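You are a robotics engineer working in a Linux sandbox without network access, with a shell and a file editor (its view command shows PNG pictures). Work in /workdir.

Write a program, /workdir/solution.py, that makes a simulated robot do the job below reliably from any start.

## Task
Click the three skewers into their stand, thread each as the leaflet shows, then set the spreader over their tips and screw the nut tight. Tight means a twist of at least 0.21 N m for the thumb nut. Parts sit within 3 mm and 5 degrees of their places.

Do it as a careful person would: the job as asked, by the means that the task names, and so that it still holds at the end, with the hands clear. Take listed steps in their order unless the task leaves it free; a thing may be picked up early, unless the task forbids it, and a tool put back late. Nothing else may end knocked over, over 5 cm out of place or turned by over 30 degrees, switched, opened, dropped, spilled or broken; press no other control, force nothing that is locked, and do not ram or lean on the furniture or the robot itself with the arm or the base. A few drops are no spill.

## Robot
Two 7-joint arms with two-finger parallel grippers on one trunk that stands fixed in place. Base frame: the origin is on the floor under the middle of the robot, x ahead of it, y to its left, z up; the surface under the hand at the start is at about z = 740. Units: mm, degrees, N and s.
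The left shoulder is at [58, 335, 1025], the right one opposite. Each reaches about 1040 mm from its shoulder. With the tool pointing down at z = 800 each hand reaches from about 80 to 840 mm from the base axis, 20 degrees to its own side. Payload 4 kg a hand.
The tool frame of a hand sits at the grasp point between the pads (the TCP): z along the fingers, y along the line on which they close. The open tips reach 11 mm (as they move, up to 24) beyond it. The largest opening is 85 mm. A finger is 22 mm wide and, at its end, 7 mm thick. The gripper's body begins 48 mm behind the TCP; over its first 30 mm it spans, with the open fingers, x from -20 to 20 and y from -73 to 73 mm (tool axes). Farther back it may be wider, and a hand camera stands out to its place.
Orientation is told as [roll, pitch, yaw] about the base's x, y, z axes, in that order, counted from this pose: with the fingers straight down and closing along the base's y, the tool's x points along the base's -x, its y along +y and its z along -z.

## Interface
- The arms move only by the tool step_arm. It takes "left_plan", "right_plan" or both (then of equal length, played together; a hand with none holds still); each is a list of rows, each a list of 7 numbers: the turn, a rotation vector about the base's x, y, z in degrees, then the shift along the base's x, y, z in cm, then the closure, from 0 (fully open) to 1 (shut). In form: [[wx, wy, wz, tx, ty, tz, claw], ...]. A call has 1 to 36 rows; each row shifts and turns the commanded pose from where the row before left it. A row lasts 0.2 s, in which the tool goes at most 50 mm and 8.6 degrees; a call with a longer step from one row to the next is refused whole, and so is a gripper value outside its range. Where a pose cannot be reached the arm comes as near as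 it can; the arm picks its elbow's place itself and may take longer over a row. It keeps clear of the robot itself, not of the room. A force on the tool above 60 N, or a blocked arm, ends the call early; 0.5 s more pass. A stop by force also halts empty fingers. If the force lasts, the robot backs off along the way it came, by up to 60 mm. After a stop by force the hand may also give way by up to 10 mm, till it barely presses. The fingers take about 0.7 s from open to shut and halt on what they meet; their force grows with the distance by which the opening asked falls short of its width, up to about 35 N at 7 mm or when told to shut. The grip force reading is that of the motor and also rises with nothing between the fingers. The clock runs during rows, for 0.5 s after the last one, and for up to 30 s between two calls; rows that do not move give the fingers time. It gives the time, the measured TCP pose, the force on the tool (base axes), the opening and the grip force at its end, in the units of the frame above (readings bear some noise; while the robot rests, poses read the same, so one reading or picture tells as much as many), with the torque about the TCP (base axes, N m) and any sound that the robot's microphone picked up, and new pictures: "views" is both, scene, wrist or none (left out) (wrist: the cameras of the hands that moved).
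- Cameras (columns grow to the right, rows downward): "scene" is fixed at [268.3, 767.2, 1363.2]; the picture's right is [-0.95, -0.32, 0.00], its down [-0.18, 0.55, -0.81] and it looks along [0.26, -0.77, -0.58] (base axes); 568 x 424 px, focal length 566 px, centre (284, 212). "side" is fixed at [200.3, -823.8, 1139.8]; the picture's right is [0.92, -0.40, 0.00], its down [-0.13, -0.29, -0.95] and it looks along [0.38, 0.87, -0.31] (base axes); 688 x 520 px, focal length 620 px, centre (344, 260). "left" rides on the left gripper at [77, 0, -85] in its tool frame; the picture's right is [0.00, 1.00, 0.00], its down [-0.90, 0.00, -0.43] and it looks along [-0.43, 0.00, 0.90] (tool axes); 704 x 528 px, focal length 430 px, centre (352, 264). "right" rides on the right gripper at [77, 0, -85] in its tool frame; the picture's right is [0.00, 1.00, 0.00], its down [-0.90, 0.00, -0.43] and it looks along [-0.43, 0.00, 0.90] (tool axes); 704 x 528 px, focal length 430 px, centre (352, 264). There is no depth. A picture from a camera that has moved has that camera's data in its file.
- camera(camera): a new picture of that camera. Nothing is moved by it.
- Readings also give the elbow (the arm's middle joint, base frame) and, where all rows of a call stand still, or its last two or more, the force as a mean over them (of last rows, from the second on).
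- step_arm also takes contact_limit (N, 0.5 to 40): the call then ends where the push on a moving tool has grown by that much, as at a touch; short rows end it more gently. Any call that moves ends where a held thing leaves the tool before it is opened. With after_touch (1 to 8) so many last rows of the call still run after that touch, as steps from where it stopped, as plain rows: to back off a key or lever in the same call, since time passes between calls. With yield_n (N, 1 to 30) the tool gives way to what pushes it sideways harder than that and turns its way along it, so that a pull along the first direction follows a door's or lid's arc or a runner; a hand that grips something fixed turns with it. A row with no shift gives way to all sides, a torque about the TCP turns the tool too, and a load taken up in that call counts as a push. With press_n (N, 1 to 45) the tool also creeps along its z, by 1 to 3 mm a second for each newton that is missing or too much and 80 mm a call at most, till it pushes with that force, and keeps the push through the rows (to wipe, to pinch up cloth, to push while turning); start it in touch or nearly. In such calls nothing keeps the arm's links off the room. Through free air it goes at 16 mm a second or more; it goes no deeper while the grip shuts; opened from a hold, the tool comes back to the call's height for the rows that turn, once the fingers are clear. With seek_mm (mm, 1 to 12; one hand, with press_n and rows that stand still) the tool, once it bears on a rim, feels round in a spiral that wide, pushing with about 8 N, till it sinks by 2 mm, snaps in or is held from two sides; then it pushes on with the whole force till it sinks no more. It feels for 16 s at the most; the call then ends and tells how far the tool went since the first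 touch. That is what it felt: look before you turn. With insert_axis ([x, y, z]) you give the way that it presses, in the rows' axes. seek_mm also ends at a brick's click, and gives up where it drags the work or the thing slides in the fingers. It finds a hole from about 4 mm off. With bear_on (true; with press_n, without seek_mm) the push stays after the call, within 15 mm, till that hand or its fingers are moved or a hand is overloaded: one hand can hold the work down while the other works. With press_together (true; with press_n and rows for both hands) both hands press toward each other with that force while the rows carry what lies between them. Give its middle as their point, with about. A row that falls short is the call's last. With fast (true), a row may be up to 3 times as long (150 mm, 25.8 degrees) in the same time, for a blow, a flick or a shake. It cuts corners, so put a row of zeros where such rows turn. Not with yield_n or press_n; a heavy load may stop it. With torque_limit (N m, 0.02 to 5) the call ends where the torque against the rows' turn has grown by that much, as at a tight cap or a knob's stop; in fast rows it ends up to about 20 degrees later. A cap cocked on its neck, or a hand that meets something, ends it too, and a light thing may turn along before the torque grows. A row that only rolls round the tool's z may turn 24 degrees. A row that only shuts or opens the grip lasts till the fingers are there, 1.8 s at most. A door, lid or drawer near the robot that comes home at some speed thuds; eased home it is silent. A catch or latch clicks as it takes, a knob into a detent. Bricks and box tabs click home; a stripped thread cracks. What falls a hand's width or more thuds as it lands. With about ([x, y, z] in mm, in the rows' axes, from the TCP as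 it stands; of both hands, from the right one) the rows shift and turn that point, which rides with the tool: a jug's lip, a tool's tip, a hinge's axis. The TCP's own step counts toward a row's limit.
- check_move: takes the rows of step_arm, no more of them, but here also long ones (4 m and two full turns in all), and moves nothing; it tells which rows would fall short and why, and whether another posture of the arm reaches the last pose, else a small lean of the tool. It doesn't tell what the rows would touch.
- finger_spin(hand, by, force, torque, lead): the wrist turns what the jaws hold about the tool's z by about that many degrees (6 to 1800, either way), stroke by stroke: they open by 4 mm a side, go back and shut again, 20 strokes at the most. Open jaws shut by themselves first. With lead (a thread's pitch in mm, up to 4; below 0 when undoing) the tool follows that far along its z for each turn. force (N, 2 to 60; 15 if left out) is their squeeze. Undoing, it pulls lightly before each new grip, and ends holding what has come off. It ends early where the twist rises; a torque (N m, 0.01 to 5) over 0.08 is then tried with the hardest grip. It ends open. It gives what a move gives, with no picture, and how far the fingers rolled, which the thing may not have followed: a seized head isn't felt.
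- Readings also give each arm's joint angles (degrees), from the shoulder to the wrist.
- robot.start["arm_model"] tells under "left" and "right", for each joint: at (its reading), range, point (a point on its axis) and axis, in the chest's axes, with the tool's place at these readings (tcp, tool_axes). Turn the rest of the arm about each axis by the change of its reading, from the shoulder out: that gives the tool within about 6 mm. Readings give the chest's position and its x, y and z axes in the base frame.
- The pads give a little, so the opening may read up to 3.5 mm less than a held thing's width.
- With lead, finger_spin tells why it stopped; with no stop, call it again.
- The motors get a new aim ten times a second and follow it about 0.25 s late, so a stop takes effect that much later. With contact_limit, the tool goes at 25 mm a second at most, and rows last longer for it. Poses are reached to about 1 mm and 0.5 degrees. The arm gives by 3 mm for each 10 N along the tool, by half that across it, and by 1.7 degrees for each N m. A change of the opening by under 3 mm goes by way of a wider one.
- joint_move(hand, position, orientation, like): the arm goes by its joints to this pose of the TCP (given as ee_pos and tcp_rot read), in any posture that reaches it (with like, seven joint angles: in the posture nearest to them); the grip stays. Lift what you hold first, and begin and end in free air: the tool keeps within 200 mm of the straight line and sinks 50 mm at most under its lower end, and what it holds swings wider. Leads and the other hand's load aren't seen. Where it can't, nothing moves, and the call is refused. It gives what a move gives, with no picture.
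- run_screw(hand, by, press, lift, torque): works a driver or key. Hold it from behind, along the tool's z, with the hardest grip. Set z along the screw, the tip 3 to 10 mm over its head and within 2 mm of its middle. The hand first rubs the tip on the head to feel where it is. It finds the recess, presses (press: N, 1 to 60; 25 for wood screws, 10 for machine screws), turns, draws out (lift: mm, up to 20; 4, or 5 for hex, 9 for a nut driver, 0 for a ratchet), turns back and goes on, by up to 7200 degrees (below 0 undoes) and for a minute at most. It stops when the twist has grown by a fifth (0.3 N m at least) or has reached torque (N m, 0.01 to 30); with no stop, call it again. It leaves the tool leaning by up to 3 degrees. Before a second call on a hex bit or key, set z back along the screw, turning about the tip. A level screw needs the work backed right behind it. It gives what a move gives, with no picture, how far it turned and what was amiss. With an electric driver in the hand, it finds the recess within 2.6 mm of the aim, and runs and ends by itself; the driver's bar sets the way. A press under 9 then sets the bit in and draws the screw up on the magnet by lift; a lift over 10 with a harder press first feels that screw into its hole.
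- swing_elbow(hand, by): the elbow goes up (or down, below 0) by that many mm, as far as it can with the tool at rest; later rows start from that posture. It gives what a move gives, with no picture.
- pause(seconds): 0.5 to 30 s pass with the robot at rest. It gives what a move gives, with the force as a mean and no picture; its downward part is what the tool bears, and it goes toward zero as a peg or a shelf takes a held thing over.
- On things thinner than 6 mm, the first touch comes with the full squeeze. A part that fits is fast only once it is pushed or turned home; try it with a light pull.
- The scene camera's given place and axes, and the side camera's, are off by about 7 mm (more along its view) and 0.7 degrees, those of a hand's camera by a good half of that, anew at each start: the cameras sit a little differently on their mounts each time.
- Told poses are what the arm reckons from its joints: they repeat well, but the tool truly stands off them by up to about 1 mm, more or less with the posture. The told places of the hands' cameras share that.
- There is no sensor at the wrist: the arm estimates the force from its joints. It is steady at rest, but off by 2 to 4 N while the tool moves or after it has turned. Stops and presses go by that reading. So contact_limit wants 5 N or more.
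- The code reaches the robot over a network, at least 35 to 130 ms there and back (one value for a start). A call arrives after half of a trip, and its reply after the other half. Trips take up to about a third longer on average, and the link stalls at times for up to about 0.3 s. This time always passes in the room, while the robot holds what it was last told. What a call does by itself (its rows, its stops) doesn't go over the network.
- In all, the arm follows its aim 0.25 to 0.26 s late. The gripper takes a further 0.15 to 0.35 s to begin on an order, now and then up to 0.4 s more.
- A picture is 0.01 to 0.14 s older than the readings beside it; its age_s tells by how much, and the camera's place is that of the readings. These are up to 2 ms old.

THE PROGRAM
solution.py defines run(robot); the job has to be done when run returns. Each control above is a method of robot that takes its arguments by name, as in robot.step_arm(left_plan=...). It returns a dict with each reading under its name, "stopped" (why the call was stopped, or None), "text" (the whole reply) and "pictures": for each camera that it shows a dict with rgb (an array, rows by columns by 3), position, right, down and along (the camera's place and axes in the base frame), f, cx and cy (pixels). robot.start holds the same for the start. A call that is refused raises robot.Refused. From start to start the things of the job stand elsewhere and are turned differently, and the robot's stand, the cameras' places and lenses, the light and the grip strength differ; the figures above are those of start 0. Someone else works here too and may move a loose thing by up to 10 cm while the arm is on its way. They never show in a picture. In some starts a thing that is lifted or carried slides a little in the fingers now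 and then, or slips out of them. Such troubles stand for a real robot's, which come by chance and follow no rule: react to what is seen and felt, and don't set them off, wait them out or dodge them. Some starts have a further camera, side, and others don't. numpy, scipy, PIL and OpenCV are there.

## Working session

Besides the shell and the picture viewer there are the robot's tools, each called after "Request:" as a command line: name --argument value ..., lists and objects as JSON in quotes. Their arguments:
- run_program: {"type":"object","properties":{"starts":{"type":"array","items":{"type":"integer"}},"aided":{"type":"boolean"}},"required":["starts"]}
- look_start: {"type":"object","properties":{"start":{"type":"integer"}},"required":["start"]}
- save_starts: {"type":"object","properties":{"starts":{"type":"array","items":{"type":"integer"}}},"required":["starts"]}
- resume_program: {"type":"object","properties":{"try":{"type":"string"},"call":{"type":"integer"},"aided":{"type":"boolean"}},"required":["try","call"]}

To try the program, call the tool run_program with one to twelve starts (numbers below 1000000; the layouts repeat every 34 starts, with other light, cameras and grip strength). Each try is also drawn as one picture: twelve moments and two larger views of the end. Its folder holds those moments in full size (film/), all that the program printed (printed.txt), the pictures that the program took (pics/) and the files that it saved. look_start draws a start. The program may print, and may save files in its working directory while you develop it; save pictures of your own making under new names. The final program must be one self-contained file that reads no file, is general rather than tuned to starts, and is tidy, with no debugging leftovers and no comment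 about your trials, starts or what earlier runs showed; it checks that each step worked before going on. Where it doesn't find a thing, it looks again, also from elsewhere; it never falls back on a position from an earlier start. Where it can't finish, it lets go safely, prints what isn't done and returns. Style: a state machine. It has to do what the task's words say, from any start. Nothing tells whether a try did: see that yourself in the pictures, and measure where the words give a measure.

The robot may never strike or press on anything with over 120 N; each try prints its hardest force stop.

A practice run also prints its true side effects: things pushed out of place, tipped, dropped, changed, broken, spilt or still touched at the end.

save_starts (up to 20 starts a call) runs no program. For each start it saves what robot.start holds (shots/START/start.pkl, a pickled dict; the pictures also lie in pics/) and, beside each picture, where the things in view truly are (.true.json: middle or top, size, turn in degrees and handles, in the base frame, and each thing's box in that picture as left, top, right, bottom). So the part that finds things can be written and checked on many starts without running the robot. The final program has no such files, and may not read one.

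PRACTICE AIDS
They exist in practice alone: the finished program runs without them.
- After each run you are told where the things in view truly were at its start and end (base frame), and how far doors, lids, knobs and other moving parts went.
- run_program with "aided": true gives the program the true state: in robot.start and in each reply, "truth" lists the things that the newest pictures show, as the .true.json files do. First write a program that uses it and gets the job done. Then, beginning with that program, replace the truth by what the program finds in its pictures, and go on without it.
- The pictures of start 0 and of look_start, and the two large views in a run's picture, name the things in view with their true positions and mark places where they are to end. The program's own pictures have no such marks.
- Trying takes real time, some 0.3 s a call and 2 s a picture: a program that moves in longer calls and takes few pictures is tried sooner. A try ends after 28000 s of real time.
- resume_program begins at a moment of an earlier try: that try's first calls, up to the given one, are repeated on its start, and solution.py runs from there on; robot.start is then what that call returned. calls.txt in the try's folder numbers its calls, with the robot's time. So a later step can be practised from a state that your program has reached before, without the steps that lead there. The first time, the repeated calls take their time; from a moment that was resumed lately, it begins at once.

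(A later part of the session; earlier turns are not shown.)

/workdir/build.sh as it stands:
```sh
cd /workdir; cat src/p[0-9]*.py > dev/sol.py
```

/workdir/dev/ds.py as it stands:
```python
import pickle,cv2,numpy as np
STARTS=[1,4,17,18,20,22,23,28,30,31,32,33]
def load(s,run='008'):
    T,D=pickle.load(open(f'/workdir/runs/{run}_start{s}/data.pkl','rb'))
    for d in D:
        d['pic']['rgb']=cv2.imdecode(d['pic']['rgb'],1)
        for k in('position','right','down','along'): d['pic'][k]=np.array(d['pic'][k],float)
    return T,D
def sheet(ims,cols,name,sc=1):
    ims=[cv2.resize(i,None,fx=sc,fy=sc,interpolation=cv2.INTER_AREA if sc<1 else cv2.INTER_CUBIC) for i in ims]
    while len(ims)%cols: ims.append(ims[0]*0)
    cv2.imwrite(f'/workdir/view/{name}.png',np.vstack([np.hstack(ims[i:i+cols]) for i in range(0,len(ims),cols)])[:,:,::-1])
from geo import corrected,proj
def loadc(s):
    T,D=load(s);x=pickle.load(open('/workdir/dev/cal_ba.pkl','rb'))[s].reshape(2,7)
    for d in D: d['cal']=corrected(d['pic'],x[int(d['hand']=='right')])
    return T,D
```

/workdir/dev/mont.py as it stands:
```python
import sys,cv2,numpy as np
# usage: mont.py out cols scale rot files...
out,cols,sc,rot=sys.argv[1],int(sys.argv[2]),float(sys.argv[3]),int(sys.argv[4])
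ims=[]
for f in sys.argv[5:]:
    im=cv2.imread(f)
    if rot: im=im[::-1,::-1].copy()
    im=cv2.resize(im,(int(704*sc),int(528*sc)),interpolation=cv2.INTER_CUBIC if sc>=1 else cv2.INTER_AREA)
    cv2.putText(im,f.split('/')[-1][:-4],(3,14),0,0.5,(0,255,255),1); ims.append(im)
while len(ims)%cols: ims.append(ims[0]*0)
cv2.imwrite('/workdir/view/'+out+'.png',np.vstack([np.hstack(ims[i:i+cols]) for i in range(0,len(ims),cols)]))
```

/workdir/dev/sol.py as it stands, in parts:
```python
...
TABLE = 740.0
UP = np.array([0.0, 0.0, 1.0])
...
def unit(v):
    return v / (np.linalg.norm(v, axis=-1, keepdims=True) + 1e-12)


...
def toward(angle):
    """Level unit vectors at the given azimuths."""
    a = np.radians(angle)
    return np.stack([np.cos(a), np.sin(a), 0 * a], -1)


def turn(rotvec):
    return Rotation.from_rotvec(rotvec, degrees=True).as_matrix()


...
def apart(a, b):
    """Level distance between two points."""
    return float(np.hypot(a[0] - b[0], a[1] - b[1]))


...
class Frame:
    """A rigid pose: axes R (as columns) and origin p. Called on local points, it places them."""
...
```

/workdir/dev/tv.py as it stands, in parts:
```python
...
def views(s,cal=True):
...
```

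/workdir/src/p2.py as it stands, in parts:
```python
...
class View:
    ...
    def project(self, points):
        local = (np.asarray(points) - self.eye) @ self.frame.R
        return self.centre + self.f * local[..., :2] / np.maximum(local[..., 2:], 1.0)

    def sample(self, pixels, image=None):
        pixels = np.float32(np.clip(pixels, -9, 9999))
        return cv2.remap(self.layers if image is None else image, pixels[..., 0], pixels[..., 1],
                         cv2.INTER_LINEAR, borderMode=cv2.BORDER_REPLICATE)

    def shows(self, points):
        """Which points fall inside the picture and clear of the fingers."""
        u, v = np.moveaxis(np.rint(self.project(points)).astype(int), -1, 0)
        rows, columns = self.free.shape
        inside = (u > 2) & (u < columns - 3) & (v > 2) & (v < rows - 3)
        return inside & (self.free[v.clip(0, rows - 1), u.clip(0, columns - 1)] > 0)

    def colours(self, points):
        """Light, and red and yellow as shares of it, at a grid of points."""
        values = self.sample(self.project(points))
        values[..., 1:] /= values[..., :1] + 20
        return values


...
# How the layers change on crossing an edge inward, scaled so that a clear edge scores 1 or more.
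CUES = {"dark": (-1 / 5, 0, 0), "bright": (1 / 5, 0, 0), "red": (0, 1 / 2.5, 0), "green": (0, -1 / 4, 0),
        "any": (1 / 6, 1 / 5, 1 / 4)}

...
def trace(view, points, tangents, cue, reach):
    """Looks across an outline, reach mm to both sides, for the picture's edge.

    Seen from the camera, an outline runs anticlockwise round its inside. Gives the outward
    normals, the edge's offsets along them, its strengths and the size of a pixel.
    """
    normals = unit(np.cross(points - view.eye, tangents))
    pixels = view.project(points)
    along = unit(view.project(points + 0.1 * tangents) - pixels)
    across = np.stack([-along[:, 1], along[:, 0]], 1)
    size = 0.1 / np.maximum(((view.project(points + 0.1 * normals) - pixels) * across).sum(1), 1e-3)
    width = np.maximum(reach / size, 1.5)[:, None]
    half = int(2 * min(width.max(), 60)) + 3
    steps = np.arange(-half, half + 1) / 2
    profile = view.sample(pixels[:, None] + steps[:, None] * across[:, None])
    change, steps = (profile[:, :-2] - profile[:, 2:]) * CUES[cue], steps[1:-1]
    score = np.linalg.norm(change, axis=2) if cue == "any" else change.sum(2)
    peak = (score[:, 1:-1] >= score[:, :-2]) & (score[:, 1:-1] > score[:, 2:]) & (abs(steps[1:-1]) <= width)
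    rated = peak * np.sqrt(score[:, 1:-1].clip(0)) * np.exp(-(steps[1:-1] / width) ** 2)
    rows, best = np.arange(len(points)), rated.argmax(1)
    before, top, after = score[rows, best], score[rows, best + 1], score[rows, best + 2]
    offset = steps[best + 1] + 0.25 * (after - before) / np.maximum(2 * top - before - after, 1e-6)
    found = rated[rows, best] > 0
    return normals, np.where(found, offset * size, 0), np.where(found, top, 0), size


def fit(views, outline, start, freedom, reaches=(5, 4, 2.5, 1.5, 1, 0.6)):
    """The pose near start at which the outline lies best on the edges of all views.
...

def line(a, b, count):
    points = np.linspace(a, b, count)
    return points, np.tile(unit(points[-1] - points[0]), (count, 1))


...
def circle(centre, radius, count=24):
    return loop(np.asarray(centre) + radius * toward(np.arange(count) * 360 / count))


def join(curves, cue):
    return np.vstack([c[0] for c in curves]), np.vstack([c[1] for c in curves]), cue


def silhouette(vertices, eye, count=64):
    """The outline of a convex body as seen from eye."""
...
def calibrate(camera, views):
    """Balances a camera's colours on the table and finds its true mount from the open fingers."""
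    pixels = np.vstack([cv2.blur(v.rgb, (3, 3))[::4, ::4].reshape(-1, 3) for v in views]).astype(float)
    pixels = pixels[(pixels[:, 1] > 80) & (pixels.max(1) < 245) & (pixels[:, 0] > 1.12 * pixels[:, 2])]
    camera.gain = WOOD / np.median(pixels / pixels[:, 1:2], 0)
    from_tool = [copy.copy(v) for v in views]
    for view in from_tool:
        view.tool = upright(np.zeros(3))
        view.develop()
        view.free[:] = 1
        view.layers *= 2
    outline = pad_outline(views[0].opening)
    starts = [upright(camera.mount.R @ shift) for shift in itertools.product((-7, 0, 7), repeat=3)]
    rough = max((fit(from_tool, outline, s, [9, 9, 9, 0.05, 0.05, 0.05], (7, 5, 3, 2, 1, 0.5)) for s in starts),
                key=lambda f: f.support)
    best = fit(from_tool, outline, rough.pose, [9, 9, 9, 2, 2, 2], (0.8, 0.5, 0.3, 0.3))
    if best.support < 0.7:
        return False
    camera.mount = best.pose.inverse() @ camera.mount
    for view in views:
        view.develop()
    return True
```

View /workdir/view/a.png

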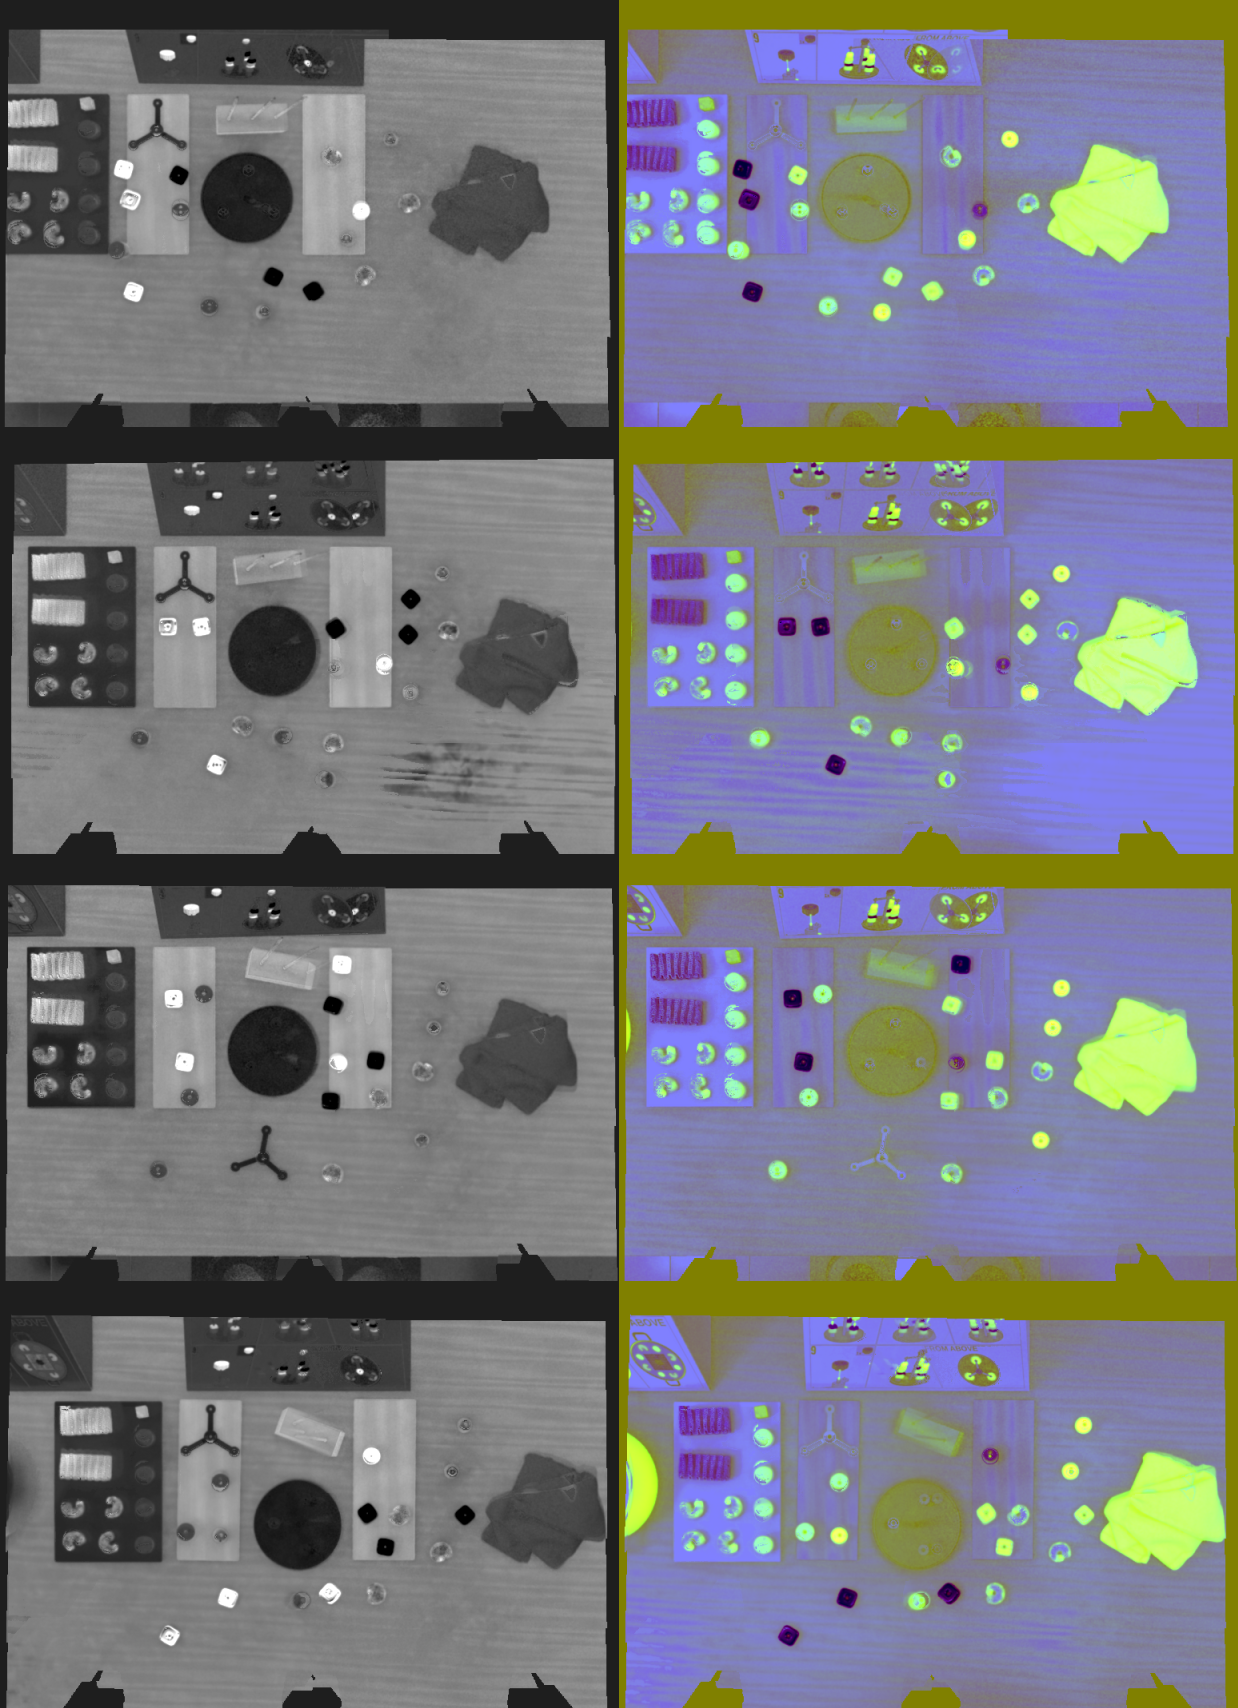

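```bash
cd /workdir; ls runs/007_start34/pics/*.png | xargs -n1 basename | tr '\n' ' '; echo; ls runs/005_start0/pics/*.png | xargs -n1 basename | tr '\n' ' '; cat runs/007_start34/pics/$(ls runs/007_start34/pics | grep json | sed -n 8p); grep -n "left the tool" runs/00[5-7]*/log.txt | cut -c1-200
```

```text
000_left.png 000_right.png 000_scene.png 000_side.png 031_left.png 037_left.png 040_right.png 041_left.png 047_left.png 050_right.png 051_left.png 057_left.png 060_right.png 061_left.png 067_left.png 070_right.png 071_left.png 076_left.png 080_right.png 083_right.png 088_right.png 091_left.png 092_right.png 097_right.png 101_left.png 102_right.png 107_right.png 110_left.png 118_left.png 119_right.png 120_left.png 122_left.png 123_right.png 126_right.png 131_right.png 132_left.png 134_left.png 137_left.png 140_left.png 143_left.png 145_left.png 148_left.png 149_right.png 150_left.png 
000_left.png 000_right.png 000_scene.png 000_side.png 006_left.png 007_left.png 013_left.png 014_right.png 042_right.png 046_left.png 051_left.png 052_left.png 059_left.png 086_right.png 090_left.png 094_left.png 095_left.png 101_left.png 104_right.png 107_left.png {"position": [540.9, 214.3, 919.5], "right": [-0.4993, -0.8664, 0.0006], "down": [-0.8596, 0.4956, 0.1246], "along": [-0.1083, 0.0617, -0.9922], "f": 429.9, "cx": 352.0, "cy": 264.0, "age_s": 0.037}runs/007_start102/log.txt:72:132.9 r [610.1, -134.6, 782.2] F [1.6, 0.3, 1.4] op 0.0 {'stopped in row 1 (right hand)': 'the held thing left the tool; the commanded pose is now the measured one'}
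runs/007_start136/log.txt:63:116.2 l [423.4, 52.5, 804.0] F [0.0, 0.1, -1.4] op 0.0 {'stopped in row 3 (left hand)': 'the held thing left the tool; the commanded pose is now the measured one'}
runs/007_start136/log.txt:73:132.4 r [614.5, -137.1, 825.8] F [5.1, 4.0, 6.8] op 0.0 {'stopped in row 3 (right hand)': 'the held thing left the tool; the commanded pose is now the measured one'}
runs/007_start34/log.txt:73:129.4 r [613.8, -138.7, 811.9] F [1.8, -0.2, 6.8] op 0.0 {'stopped in row 3 (right hand)': 'the held thing left the tool; the commanded pose is now the measured one'}
runs/007_start68/log.txt:72:133.7 r [608.3, -133.7, 781.4] F [3.4, 3.4, 5.1] op 0.0 {'stopped in row 1 (right hand)': 'the held thing left the tool; the commanded pose is now the measured one'}
```

```bash
cd /workdir; python dev/mont.py a 3 .75 0 runs/005_start0/pics/{006_left,007_left,013_left,014_right}.png runs/007_start34/pics/{037_left,067_left,076_left,097_right,107_right,118_left,122_left,131_right}.png; sed -n 58,66p runs/007_start136/log.txt | cut -c1-150
```

```text
[('sausage round', [632.0, 51.0, 778.0], 6.0, 0), ('green pepper square', [634.0, 51.0, 794.0], 90.0, 0)]
curled shrimp 80.0 -10 -60
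112.4 l [422.5, 52.5, 806.7] F [-0.1, 0.0, -0.8] op 55.2 
113.8 l [423.6, 52.9, 766.5] F [0.2, -0.6, -0.2] op 55.2 
115.1 l [422.7, 51.9, 769.0] F [-0.7, -0.3, 5.5] op 37.9 
116.2 l [423.4, 52.5, 804.0] F [0.0, 0.1, -1.4] op 0.0 {'stopped in row 3 (left hand)': 'the held thing left the tool; the commanded pose is now the m
118.3 l [552.9, 99.4, 918.9] F [-0.4, -1.0, -0.5] op 0.0 
120.1 l [553.4, 99.4, 902.0] F [-0.3, 2.1, 1.1] op 0.0 {'stopped in row 5 (left hand)': "the force on the tool changed by as much as was asked; the co
121.5 l [552.6, 99.4, 901.9] F [0.5, 1.4, -0.3] op 49.9 
```

View /workdir/view/a.png

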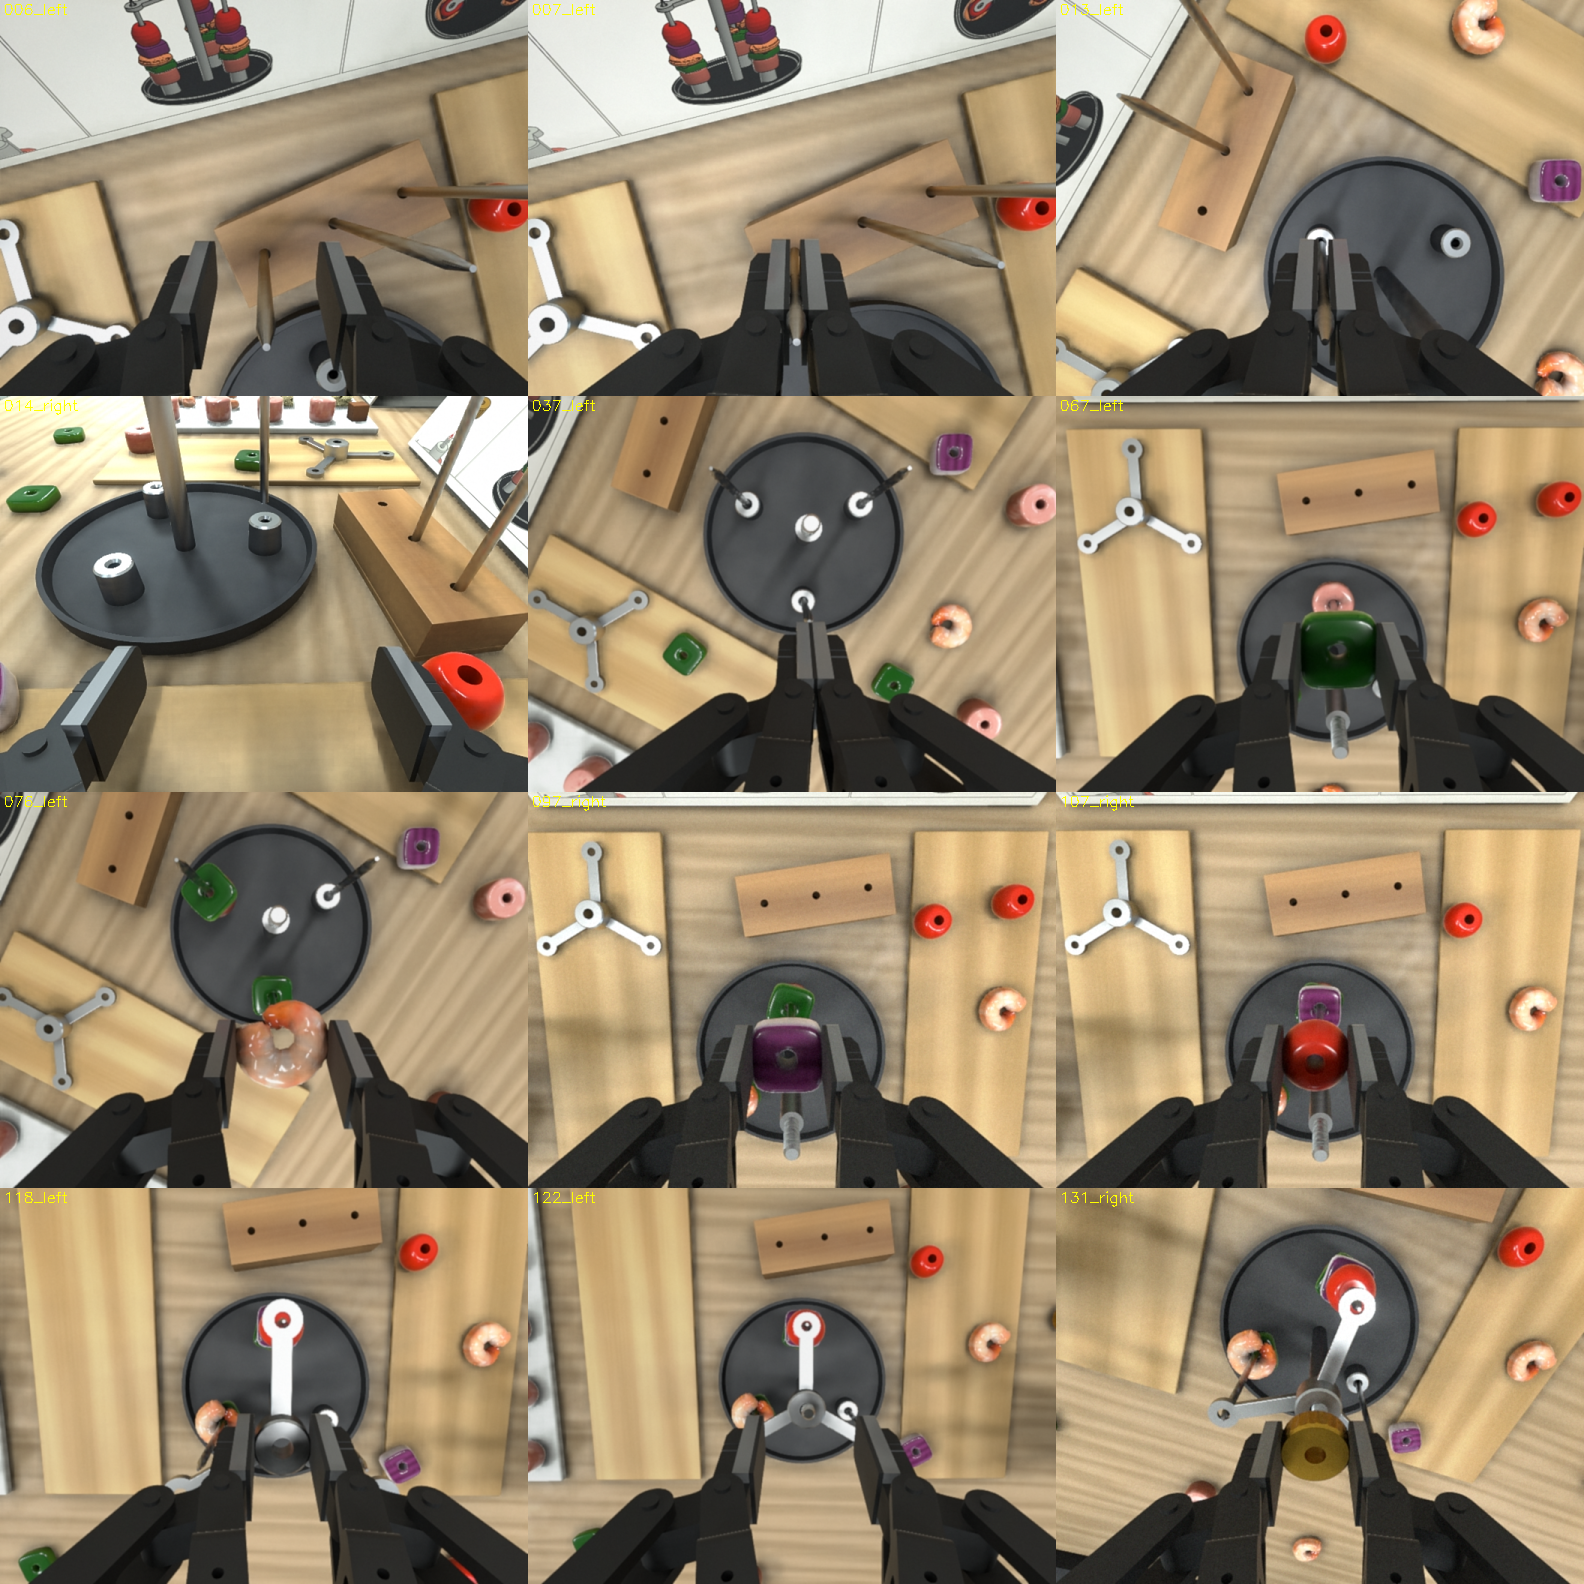

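```bash
cd /workdir && python - <<'E'
s=open('src/p2.py').read()
s=s.replace('''CUES = {"dark": (-1 / 5, 0, 0), "bright": (1 / 5, 0, 0), "red": (0, 1 / 2.5, 0), "green": (0, -1 / 4, 0),
        "any": (1 / 6, 1 / 5, 1 / 4)}''','''CUES = {"dark": (-36, 0, 0), "bright": (36, 0, 0), "red": (0, 75, 0), "green": (0, -45, 0), "any": (28, 30, 40)}''')
s=s.replace('''    change, steps = (profile[:, :-2] - profile[:, 2:]) * CUES[cue], steps[1:-1]
''','''    profile /= profile[..., :1].mean(1, keepdims=True) + 30
    change, steps = (profile[:, :-2] - profile[:, 2:]) * CUES[cue], steps[1:-1]
''').replace("        view.layers *= 2\n","")
s=s.replace('''def line(a, b, count):''','''def best_fit(views, outline, starts, freedom, reach=5.0):
    """Tries several starts roughly and refines the most promising ones."""
    rough = [fit(views, outline, s, freedom, (reach, 0.6 * reach, 1.5)) for s in starts]
    rough.sort(key=lambda f: -f.support)
    return max((fit(views, outline, f.pose, freedom, (2, 1.2, 0.7)) for f in rough[:2]), key=lambda f: f.support)


def line(a, b, count):''')
open('src/p2.py','w').write(s)
E
cat > src/p3.py <<'E'


# ---------------------------------------------------------------- the parts

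AROUND = np.arange(0.0, 360.0, 10.0)
SOCKETS = 52 * toward(np.array([0.0, 120.0, 240.0]))    # in the frame of the stand, and of the spreader
SOCKET_TOP, SOCKET_FLOOR, SHOULDER, STUD_TOP = 28.0, 7.5, 128.0, 155.0
SKEWER_LENGTH, SKEWER_POINT = 129.0, 13.0
BLOCK_HOLES = np.array([[-42.0, 0, 14], [0, 0, 14], [42, 0, 14]])
BLOCK_DEPTH = 24.0


def body(section, profile):
    """Vertices of a solid: the section's radii, drawn in by each (inset, height) of the profile."""
    radii = np.broadcast_to(section, AROUND.shape)
    return np.vstack([(radii - inset)[:, None] * toward(AROUND) + UP * z for inset, z in profile])


def rounded(height, radius):
    return [(radius * (1 - np.cos(a)), side * (height / 2 - radius + radius * np.sin(a)))
            for a in np.radians([0, 20, 40, 65, 90]) for side in (1, -1)]


def squircle(half):
    return half / (abs(toward(AROUND)) ** 4.8).sum(1) ** (1 / 4.8)


def facing(curve, eye):
    """A level loop drawn on a part's top, moved to its underside when the eye is there."""
    points, tangents = curve
    return (points, tangents) if eye[2] > 0 else (points * [1, 1, -1], -tangents)


def solid_outline(vertices, cue, hole=None):
    """A convex part's silhouette and, given its (radius, height), the mouth of its hole."""
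    def outline(eye):
        edges = [(*silhouette(vertices, eye), cue)]
        if hole and abs(unit(eye)[2]) > 0.4:
            edges.append((*facing(circle(UP * hole[1], hole[0], 16), eye), "dark"))
        return edges
    return outline


def flanks(foot, low, high, eye, count):
    """Both edges of an upright round rod between two (radius, height) stations."""
    side = unit(np.cross(UP, eye - foot))
    (r0, z0), (r1, z1) = low, high
    return [line(foot + r0 * side + z0 * UP, foot + r1 * side + z1 * UP, count),
            line(foot - r1 * side + z1 * UP, foot - r0 * side + z0 * UP, count)]


def skewer_outline(hidden):
    """A skewer about its middle, point up, with the lowest hidden mm left out."""
    half, centre = SKEWER_LENGTH / 2, np.zeros(3)

    def outline(eye):
        shaft = flanks(centre, (2.5, hidden - half), (2.5, half - SKEWER_POINT), eye, 36)
        return [join(shaft + flanks(centre, (2.4, half - SKEWER_POINT), (0.7, half - 1), eye, 8), "dark")]
    return outline


def nut_outline(eye):
    return [(*silhouette(NUT_BODY, eye), "any"), (*facing(circle(UP * 8, 4.2, 24), eye), "any")]


def spreader_outline(eye):
    curves = [circle(UP * 7.5, 11.0), circle(UP * 7.5, 4.25, 12)]
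    for ring in SOCKETS:
        out, level = unit(ring), UP * -3.5
        side = 4.5 * np.cross(UP, out)
        rim = circle(ring + level, 8.5)
        clear = (rim[0] - ring) @ out > -6
        curves += [(rim[0][clear], rim[1][clear]), circle(ring + level, 3.4, 10),
                   line(18 * out - side + level, 42 * out - side + level, 8),
                   line(42 * out + side + level, 18 * out + side + level, 8)]
    return [join(curves, "any")]


def stand_outline(bare, skewered):
    """The stand's dish and post, the sockets that no food covers and the skewers above their food."""
    def outline(eye):
        rods = flanks(np.zeros(3), (6.5, 30), (6.5, SHOULDER - 3), eye, 12)
        for index, level in skewered.items():
            rods += flanks(SOCKETS[index], (2.5, level + 2), (2.5, SOCKET_FLOOR + SKEWER_LENGTH - SKEWER_POINT), eye, 10)
        edges = [(*silhouette(DISH, eye, 140), "dark"), join(rods, "dark")]
        if bare:
            edges.append(join([circle(SOCKETS[index] + UP * SOCKET_TOP, 9.3) for index in bare], "bright"))
        return edges
    return outline


@dataclass(eq=False)
class Kind:
    """A kind of loose part, described about its middle with its hole along z."""
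    name: str
    width: float    # between the pads
    height: float
    period: float    # the turn about z after which it looks the same; 0 for a round part
    shape: np.ndarray
    outline: object
    colour: object = None    # tells from (light, red, yellow) where the part may be
    mark: tuple = (11, 26)    # radius of its coloured patch, and of a ring that is clear of that colour
    mark_at: tuple = (0, 0, 0)
    bites: tuple = ()    # how far the pads may reach below its middle, best first


DISH = np.vstack([circle(UP * z, 85, 120)[0] for z in (0.5, 14)])
NUT_BODY = body(14.3, [(0, 8), (0, -3)])
BLOCK_BODY = np.array(list(itertools.product((-64, 64), (-22, 22), (-14, 14))), float)
SAUSAGE_BODY = body(16.3, rounded(21, 2.8))
PEPPER_BODY = body(squircle(15.7), rounded(10, 2.3))
ONION_SKIN = body(squircle(14.2), [(0, 5.5)])
TOMATO_BODY = body(14.3, [(4.3 * (z / 12) ** 2 + 0.4 * (z / 12) ** 4, z) for z in range(-12, 13, 2)])
SHRIMP_CURL = [21.1, 21.3, 21.7, 22.0, 21.6, 20.9, 20.7, 20.3, 20.0, 19.4, 18.8, 17.8, 16.8, 15.6, 14.5, 13.6, 14.5, 20.5]
SHRIMP_BODY = body(np.interp(AROUND - 4.5, AROUND[::2], SHRIMP_CURL, period=360), rounded(8.2, 4.1))
SPREADER_BODY = np.vstack([body(12, [(0, 7.5)])] + [body(8.5, [(0, -7.5)]) + ring for ring in SOCKETS])

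SAUSAGE = Kind("sausage", 33.5, 21, 0, SAUSAGE_BODY, solid_outline(SAUSAGE_BODY, "red", (3.95, 9.7)),
               lambda l, r, y: (r > 0.07) & (r < 0.5) & (y < 0.14) & (y > -0.02), bites=(8.5, 6, 3.5))
PEPPER = Kind("pepper", 32, 10, 90, PEPPER_BODY, solid_outline(PEPPER_BODY, "green"),
              lambda l, r, y: (r < -0.05) & (r < -y), bites=(4.6, 3.2, 1.8))
SHRIMP = Kind("shrimp", 40, 13, 360, SHRIMP_BODY * [1, 1, 1.6], solid_outline(SHRIMP_BODY, "red", (4.3, 0.5)),
              lambda l, r, y: (r > 0.15) & (r < 0.85) & (y > 0.2), (4.5, 24), (2.5, -8.5, 0), bites=(6.8, 5.5, 4.2))
ONION = Kind("onion", 30, 13, 90, body(squircle(15), rounded(13, 2)), solid_outline(ONION_SKIN, "red"),
             lambda l, r, y: (r > 0.1) & (y < -0.03), bites=(5.6, 4, 2.5, 1))
TOMATO = Kind("tomato", 28.4, 24, 0, TOMATO_BODY, solid_outline(TOMATO_BODY, "red", (3.9, 11.9)),
              lambda l, r, y: (r > 0.75) & (y > 0.1), bites=(9, 7, 5))
NUT = Kind("nut", 28.9, 16, 0, body(14.3, [(0, 8), (0, -8)]), nut_outline,
           lambda l, r, y: (y > 0.4) & (r > -0.9 * y) & (r < 0.15), bites=(3.5, 1.5))
SPREADER = Kind("spreader", 24, 15, 120, SPREADER_BODY, spreader_outline,
                lambda l, r, y: (abs(r) < 0.08) & (y < 0.12), (10, 28), bites=(2, 0.5))
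BLOCK = Kind("block", 44, 28, 180, BLOCK_BODY, solid_outline(BLOCK_BODY, "red"),
             lambda l, r, y: (r > 0.03) & (r < 0.25) & (y > 0.2), (45, 85))
SKEWER = Kind("skewer", 4.8, SKEWER_LENGTH, 0, body(2.5, [(0, z) for z in np.linspace(-64.5, 64.5, 9)]),
              skewer_outline(0))
LAYERS = (SAUSAGE, PEPPER, SHRIMP, ONION, TOMATO)    # the leaflet's order, from the bottom up


@dataclass(eq=False)
class Thing:
    kind: Kind
    pose: Frame
    support: float = 1.0
    misses: int = 0


# ---------------------------------------------------------------- finding things on the table

CELL = 1.5
CORNER = np.array([180.0, -620.0])
GRID = np.dstack([*np.meshgrid(np.arange(CORNER[0], 1040, CELL), np.arange(CORNER[1], 620, CELL), indexing="ij")])
GRID = np.dstack([GRID, np.full(GRID.shape[:2], TABLE)])
BOARD = 6.0


def cells(points):
    index = np.rint((np.asarray(points)[..., :2] - CORNER) / CELL).astype(int)
    return index[..., 0].clip(0, GRID.shape[0] - 1), index[..., 1].clip(0, GRID.shape[1] - 1)


def disc(radius, hollow=0.0):
    span = np.arange(-int(radius / CELL), int(radius / CELL) + 1) * CELL
    distance = np.hypot(*np.meshgrid(span, span))
    return np.uint8((distance <= radius) & (distance >= hollow))


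def share(mask, kernel):
    return cv2.filter2D(np.float32(mask), -1, np.float32(kernel / kernel.sum()))


def regions(mask, opening, least_area):
    """Contours of the mask's large patches, once everything thinner than the opening is gone."""
    mask = cv2.morphologyEx(np.uint8(mask), cv2.MORPH_OPEN, disc(opening / 2))
    contours = cv2.findContours(mask, cv2.RETR_EXTERNAL, cv2.CHAIN_APPROX_NONE)[0]
    return [c for c in contours if cv2.contourArea(c) * CELL ** 2 > least_area]


def filled(polygon):
    return cv2.fillPoly(np.zeros(GRID.shape[:2], np.uint8), [np.int32(np.rint(polygon))], 1) > 0


def mosaic(views):
    """The table from above as (light, red, yellow), and where it was seen."""
    total, weights = 0, 1e-30
    for view in views:
        ground = GRID + UP * BOARD
        burnt = view.sample(view.project(ground), view.rgb).max(2) > 247
        nearness = np.exp(-np.linalg.norm(GRID[..., :2] - view.eye[:2], axis=2) / 40)
        weight = (view.shows(ground) * nearness * np.where(burnt, 0.003, 1))[..., None]
        total, weights = total + view.colours(ground) * weight, weights + weight
    return cv2.GaussianBlur(total / weights, (0, 0), 0.7).transpose(2, 0, 1), weights[..., 0] > 1e-20


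class Terrain:
    """Heights over the table of what is not handled: boards, tray, cloth, leaflets and the like."""

    def __init__(self, views):
        (light, red, yellow), seen = mosaic(views)
        dark = seen & (light < 0.62 * np.median(light[seen])) & (abs(yellow) < 0.1) & (abs(red) < 0.15)
        roundness = share(dark, disc(82)) - share(dark | ~seen, disc(105, 90))
        self.dish = GRID[np.unravel_index(roundness.argmax(), seen.shape)] if roundness.max() > 0.4 else None
        self.ground = np.zeros(seen.shape, np.float32)
        for contour in regions((yellow > 0.253) & (red < 0.03) & (red > -0.15), 14, 5000):
            self.ground[filled(cv2.boxPoints(cv2.minAreaRect(contour)))] = BOARD
        self.heights, self.foreign = self.ground.copy(), ~seen
        if self.dish is None:
            return
        elsewhere = seen & (np.linalg.norm(GRID - self.dish, axis=2) > 95)
        for contour in regions(elsewhere & (red > 0.35), 8, 4000):
            self.foreign |= filled(contour)
            self.heights[filled(contour)] = 30
        for contour in regions(elsewhere & (yellow < 0.125) & (abs(red) < 0.06), 8, 4500):
            patch = filled(cv2.convexHull(contour))
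            inside = ndimage.distance_transform_edt(patch) * CELL
            behind = GRID[..., 0] - GRID[..., 0][patch].min()
            stands_up = GRID[..., 0][patch].min() > self.dish[0] + 100
            self.heights[patch] = (8 + 1.8 * behind if stands_up else np.where(inside > 12, 32, 8))[patch]
            self.foreign |= patch


def resting_poses(kind, point, tumbled=False):
    """Poses to try for a part whose coloured patch is seen at point."""
    yaws = np.arange(0, kind.period, 15 if kind is SPREADER else 30) if kind.period else [0]
    turns = [turn(UP * yaw) for yaw in yaws]
    if tumbled and kind in (SAUSAGE, TOMATO, NUT):
        turns += [turn(toward(a) * lean) for lean, step in ((22, 60), (55, 45), (88, 45)) for a in range(0, 360, step)]
    if tumbled and kind is SHRIMP:
        turns += [R @ turn([0, 180, 0]) for R in turns]
    return [Frame(R, point - R @ kind.mark_at) for R in turns]


def spot(view, kind, terrain, allowed):
    """The parts of one kind that a view shows within the allowed cells."""
    level = GRID + UP * (terrain.ground[..., None] + kind.height * 0.6)
    seen = view.shows(level)
    mask = seen & kind.colour(*view.colours(level).transpose(2, 0, 1))
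    score = share(mask, disc(kind.mark[0])) - share(mask, disc(kind.mark[1] + 5, kind.mark[1]))
    score = cv2.GaussianBlur(score, (0, 0), 2)
    peaks = (score > 0.3) & (score == ndimage.maximum_filter(score, 21)) & allowed
    things = []
    for point in level[peaks][np.argsort(-score[peaks])[:12]]:
        found = best_fit([view], kind.outline, resting_poses(kind, point - UP * kind.height * 0.1), [6, 6, 0.4, 1, 1, 20])
        if found.support < 0.75 and kind in LAYERS + (NUT,):
            tipped = best_fit([view], kind.outline, resting_poses(kind, point, True), [6, 6, 1, 15, 15, 20])
            found = tipped if tipped.support > found.support + 0.08 else found
        if found.support > 0.55 and view.shows(found.pose(kind.shape)).mean() > 0.8:
            things.append(Thing(kind, found.pose, found.support))
    return things


def distinct(things):
    """Keeps the clearest sighting of each spot."""
    kept = []
    for thing in sorted(things, key=lambda t: -t.support):
        if all(apart(thing.pose.p, other.pose.p) > 20 for other in kept):
            kept.append(thing)
    return kept
E
sh build.sh; cd dev; rm cache/cam*; cat > t7.py <<'E'
from tv import *
import sys
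ims=[]
for s in [int(a) for a in sys.argv[1:]] or STARTS:
    T,D,cams=views(s);t0=time.time()
    V=[d['view'] for d in D if d['tag']=='survey'];ter=Terrain(V)
    allowed=~ter.foreign&(np.linalg.norm(GRID-ter.dish,axis=2)>80)
    A=[t for v in V for k in LAYERS+(NUT,SPREADER,BLOCK) for t in spot(v,k,ter,allowed)];F=distinct(A)
    out=[];used=[]
    for t in T[1:]:
        m=[f for f in F if apart(f.pose.p,t['centre'])<8 and f.kind.name in t['name']];used+=m
        if not m: out.append(('MISS',t['name'],t['centre']))
        elif m[0].support<.75: out.append(('low',m[0].kind.name,round(m[0].support,2)))
    print(s,'%.1fs'%(time.time()-t0),ter.dish[:2]-T[0]['centre'][:2],out,' '.join('%s%s %.2f'%(f.kind.name,np.int32(f.pose.p),f.support) for f in F if f not in used))
    im=np.uint8(np.dstack([mosaic(V)[0][0]]*3).clip(0,255)*.7);im[...,2]+=np.uint8((ter.heights>0)*70);im[...,0]+=np.uint8(ter.heights.clip(0,35)*2)
    for f in F:
        i,j=cells(f.pose.p);cv2.putText(im,f.kind.name[:2],(j-8,i+4),0,.6,(0,255,0),2)
    ims.append(im)
sheet(ims,3,'a',.62)
E
python t7.py
```

```text
1 14.2s [-2.5 -2.5] [] nut[716 -87 753] 0.93 spreader[756 214 747] 0.92
4 12.6s [-4.  -1.5] [] spreader[754 265 747] 0.94 nut[ 605 -119  753] 0.93 block[776  80 753] 0.58
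17 13.2s [-3.5 -1. ] [('low', 'shrimp', 0.7)] spreader[706 215 747] 0.93 nut[ 631 -223  747] 0.89 block[740  64 754] 0.58
18 13.2s [-3.5 -1. ] [('low', 'shrimp', 0.71)] nut[ 556 -161  753] 0.93 spreader[707 214 747] 0.93
20 12.1s [-2.  -0.5] [] nut[ 433 -167  748] 0.98 spreader[707 164 747] 0.92 block[742 -10 754] 0.61
22 11.0s [-2.5 -2.5] [] nut[609 -77 753] 0.98 spreader[431  70 747] 0.96
23 10.7s [-1.  1.] [] spreader[756 164 747] 0.92 nut[ 711 -299  747] 0.79
28 10.0s [-3.5  0.5] [] nut[ 672 -139  753] 0.95 spreader[709 167 747] 0.93
30 9.8s [-2.5 -0.5] [] spreader[755 164 747] 0.92 nut[ 703 -299  747] 0.91 block[778 -12 753] 0.66
31 14.7s [-2.5 -1. ] [] nut[ 710 -237  747] 0.94 spreader[737 232 747] 0.85
32 14.9s [-4.5 -2.5] [('low', 'shrimp', 0.73)] spreader[692 269 747] 0.95 nut[ 678 -248  747] 0.90
33 16.2s [-2.  -0.5] [] spreader[706 164 747] 0.94 nut[ 762 -216  755] 0.81
```

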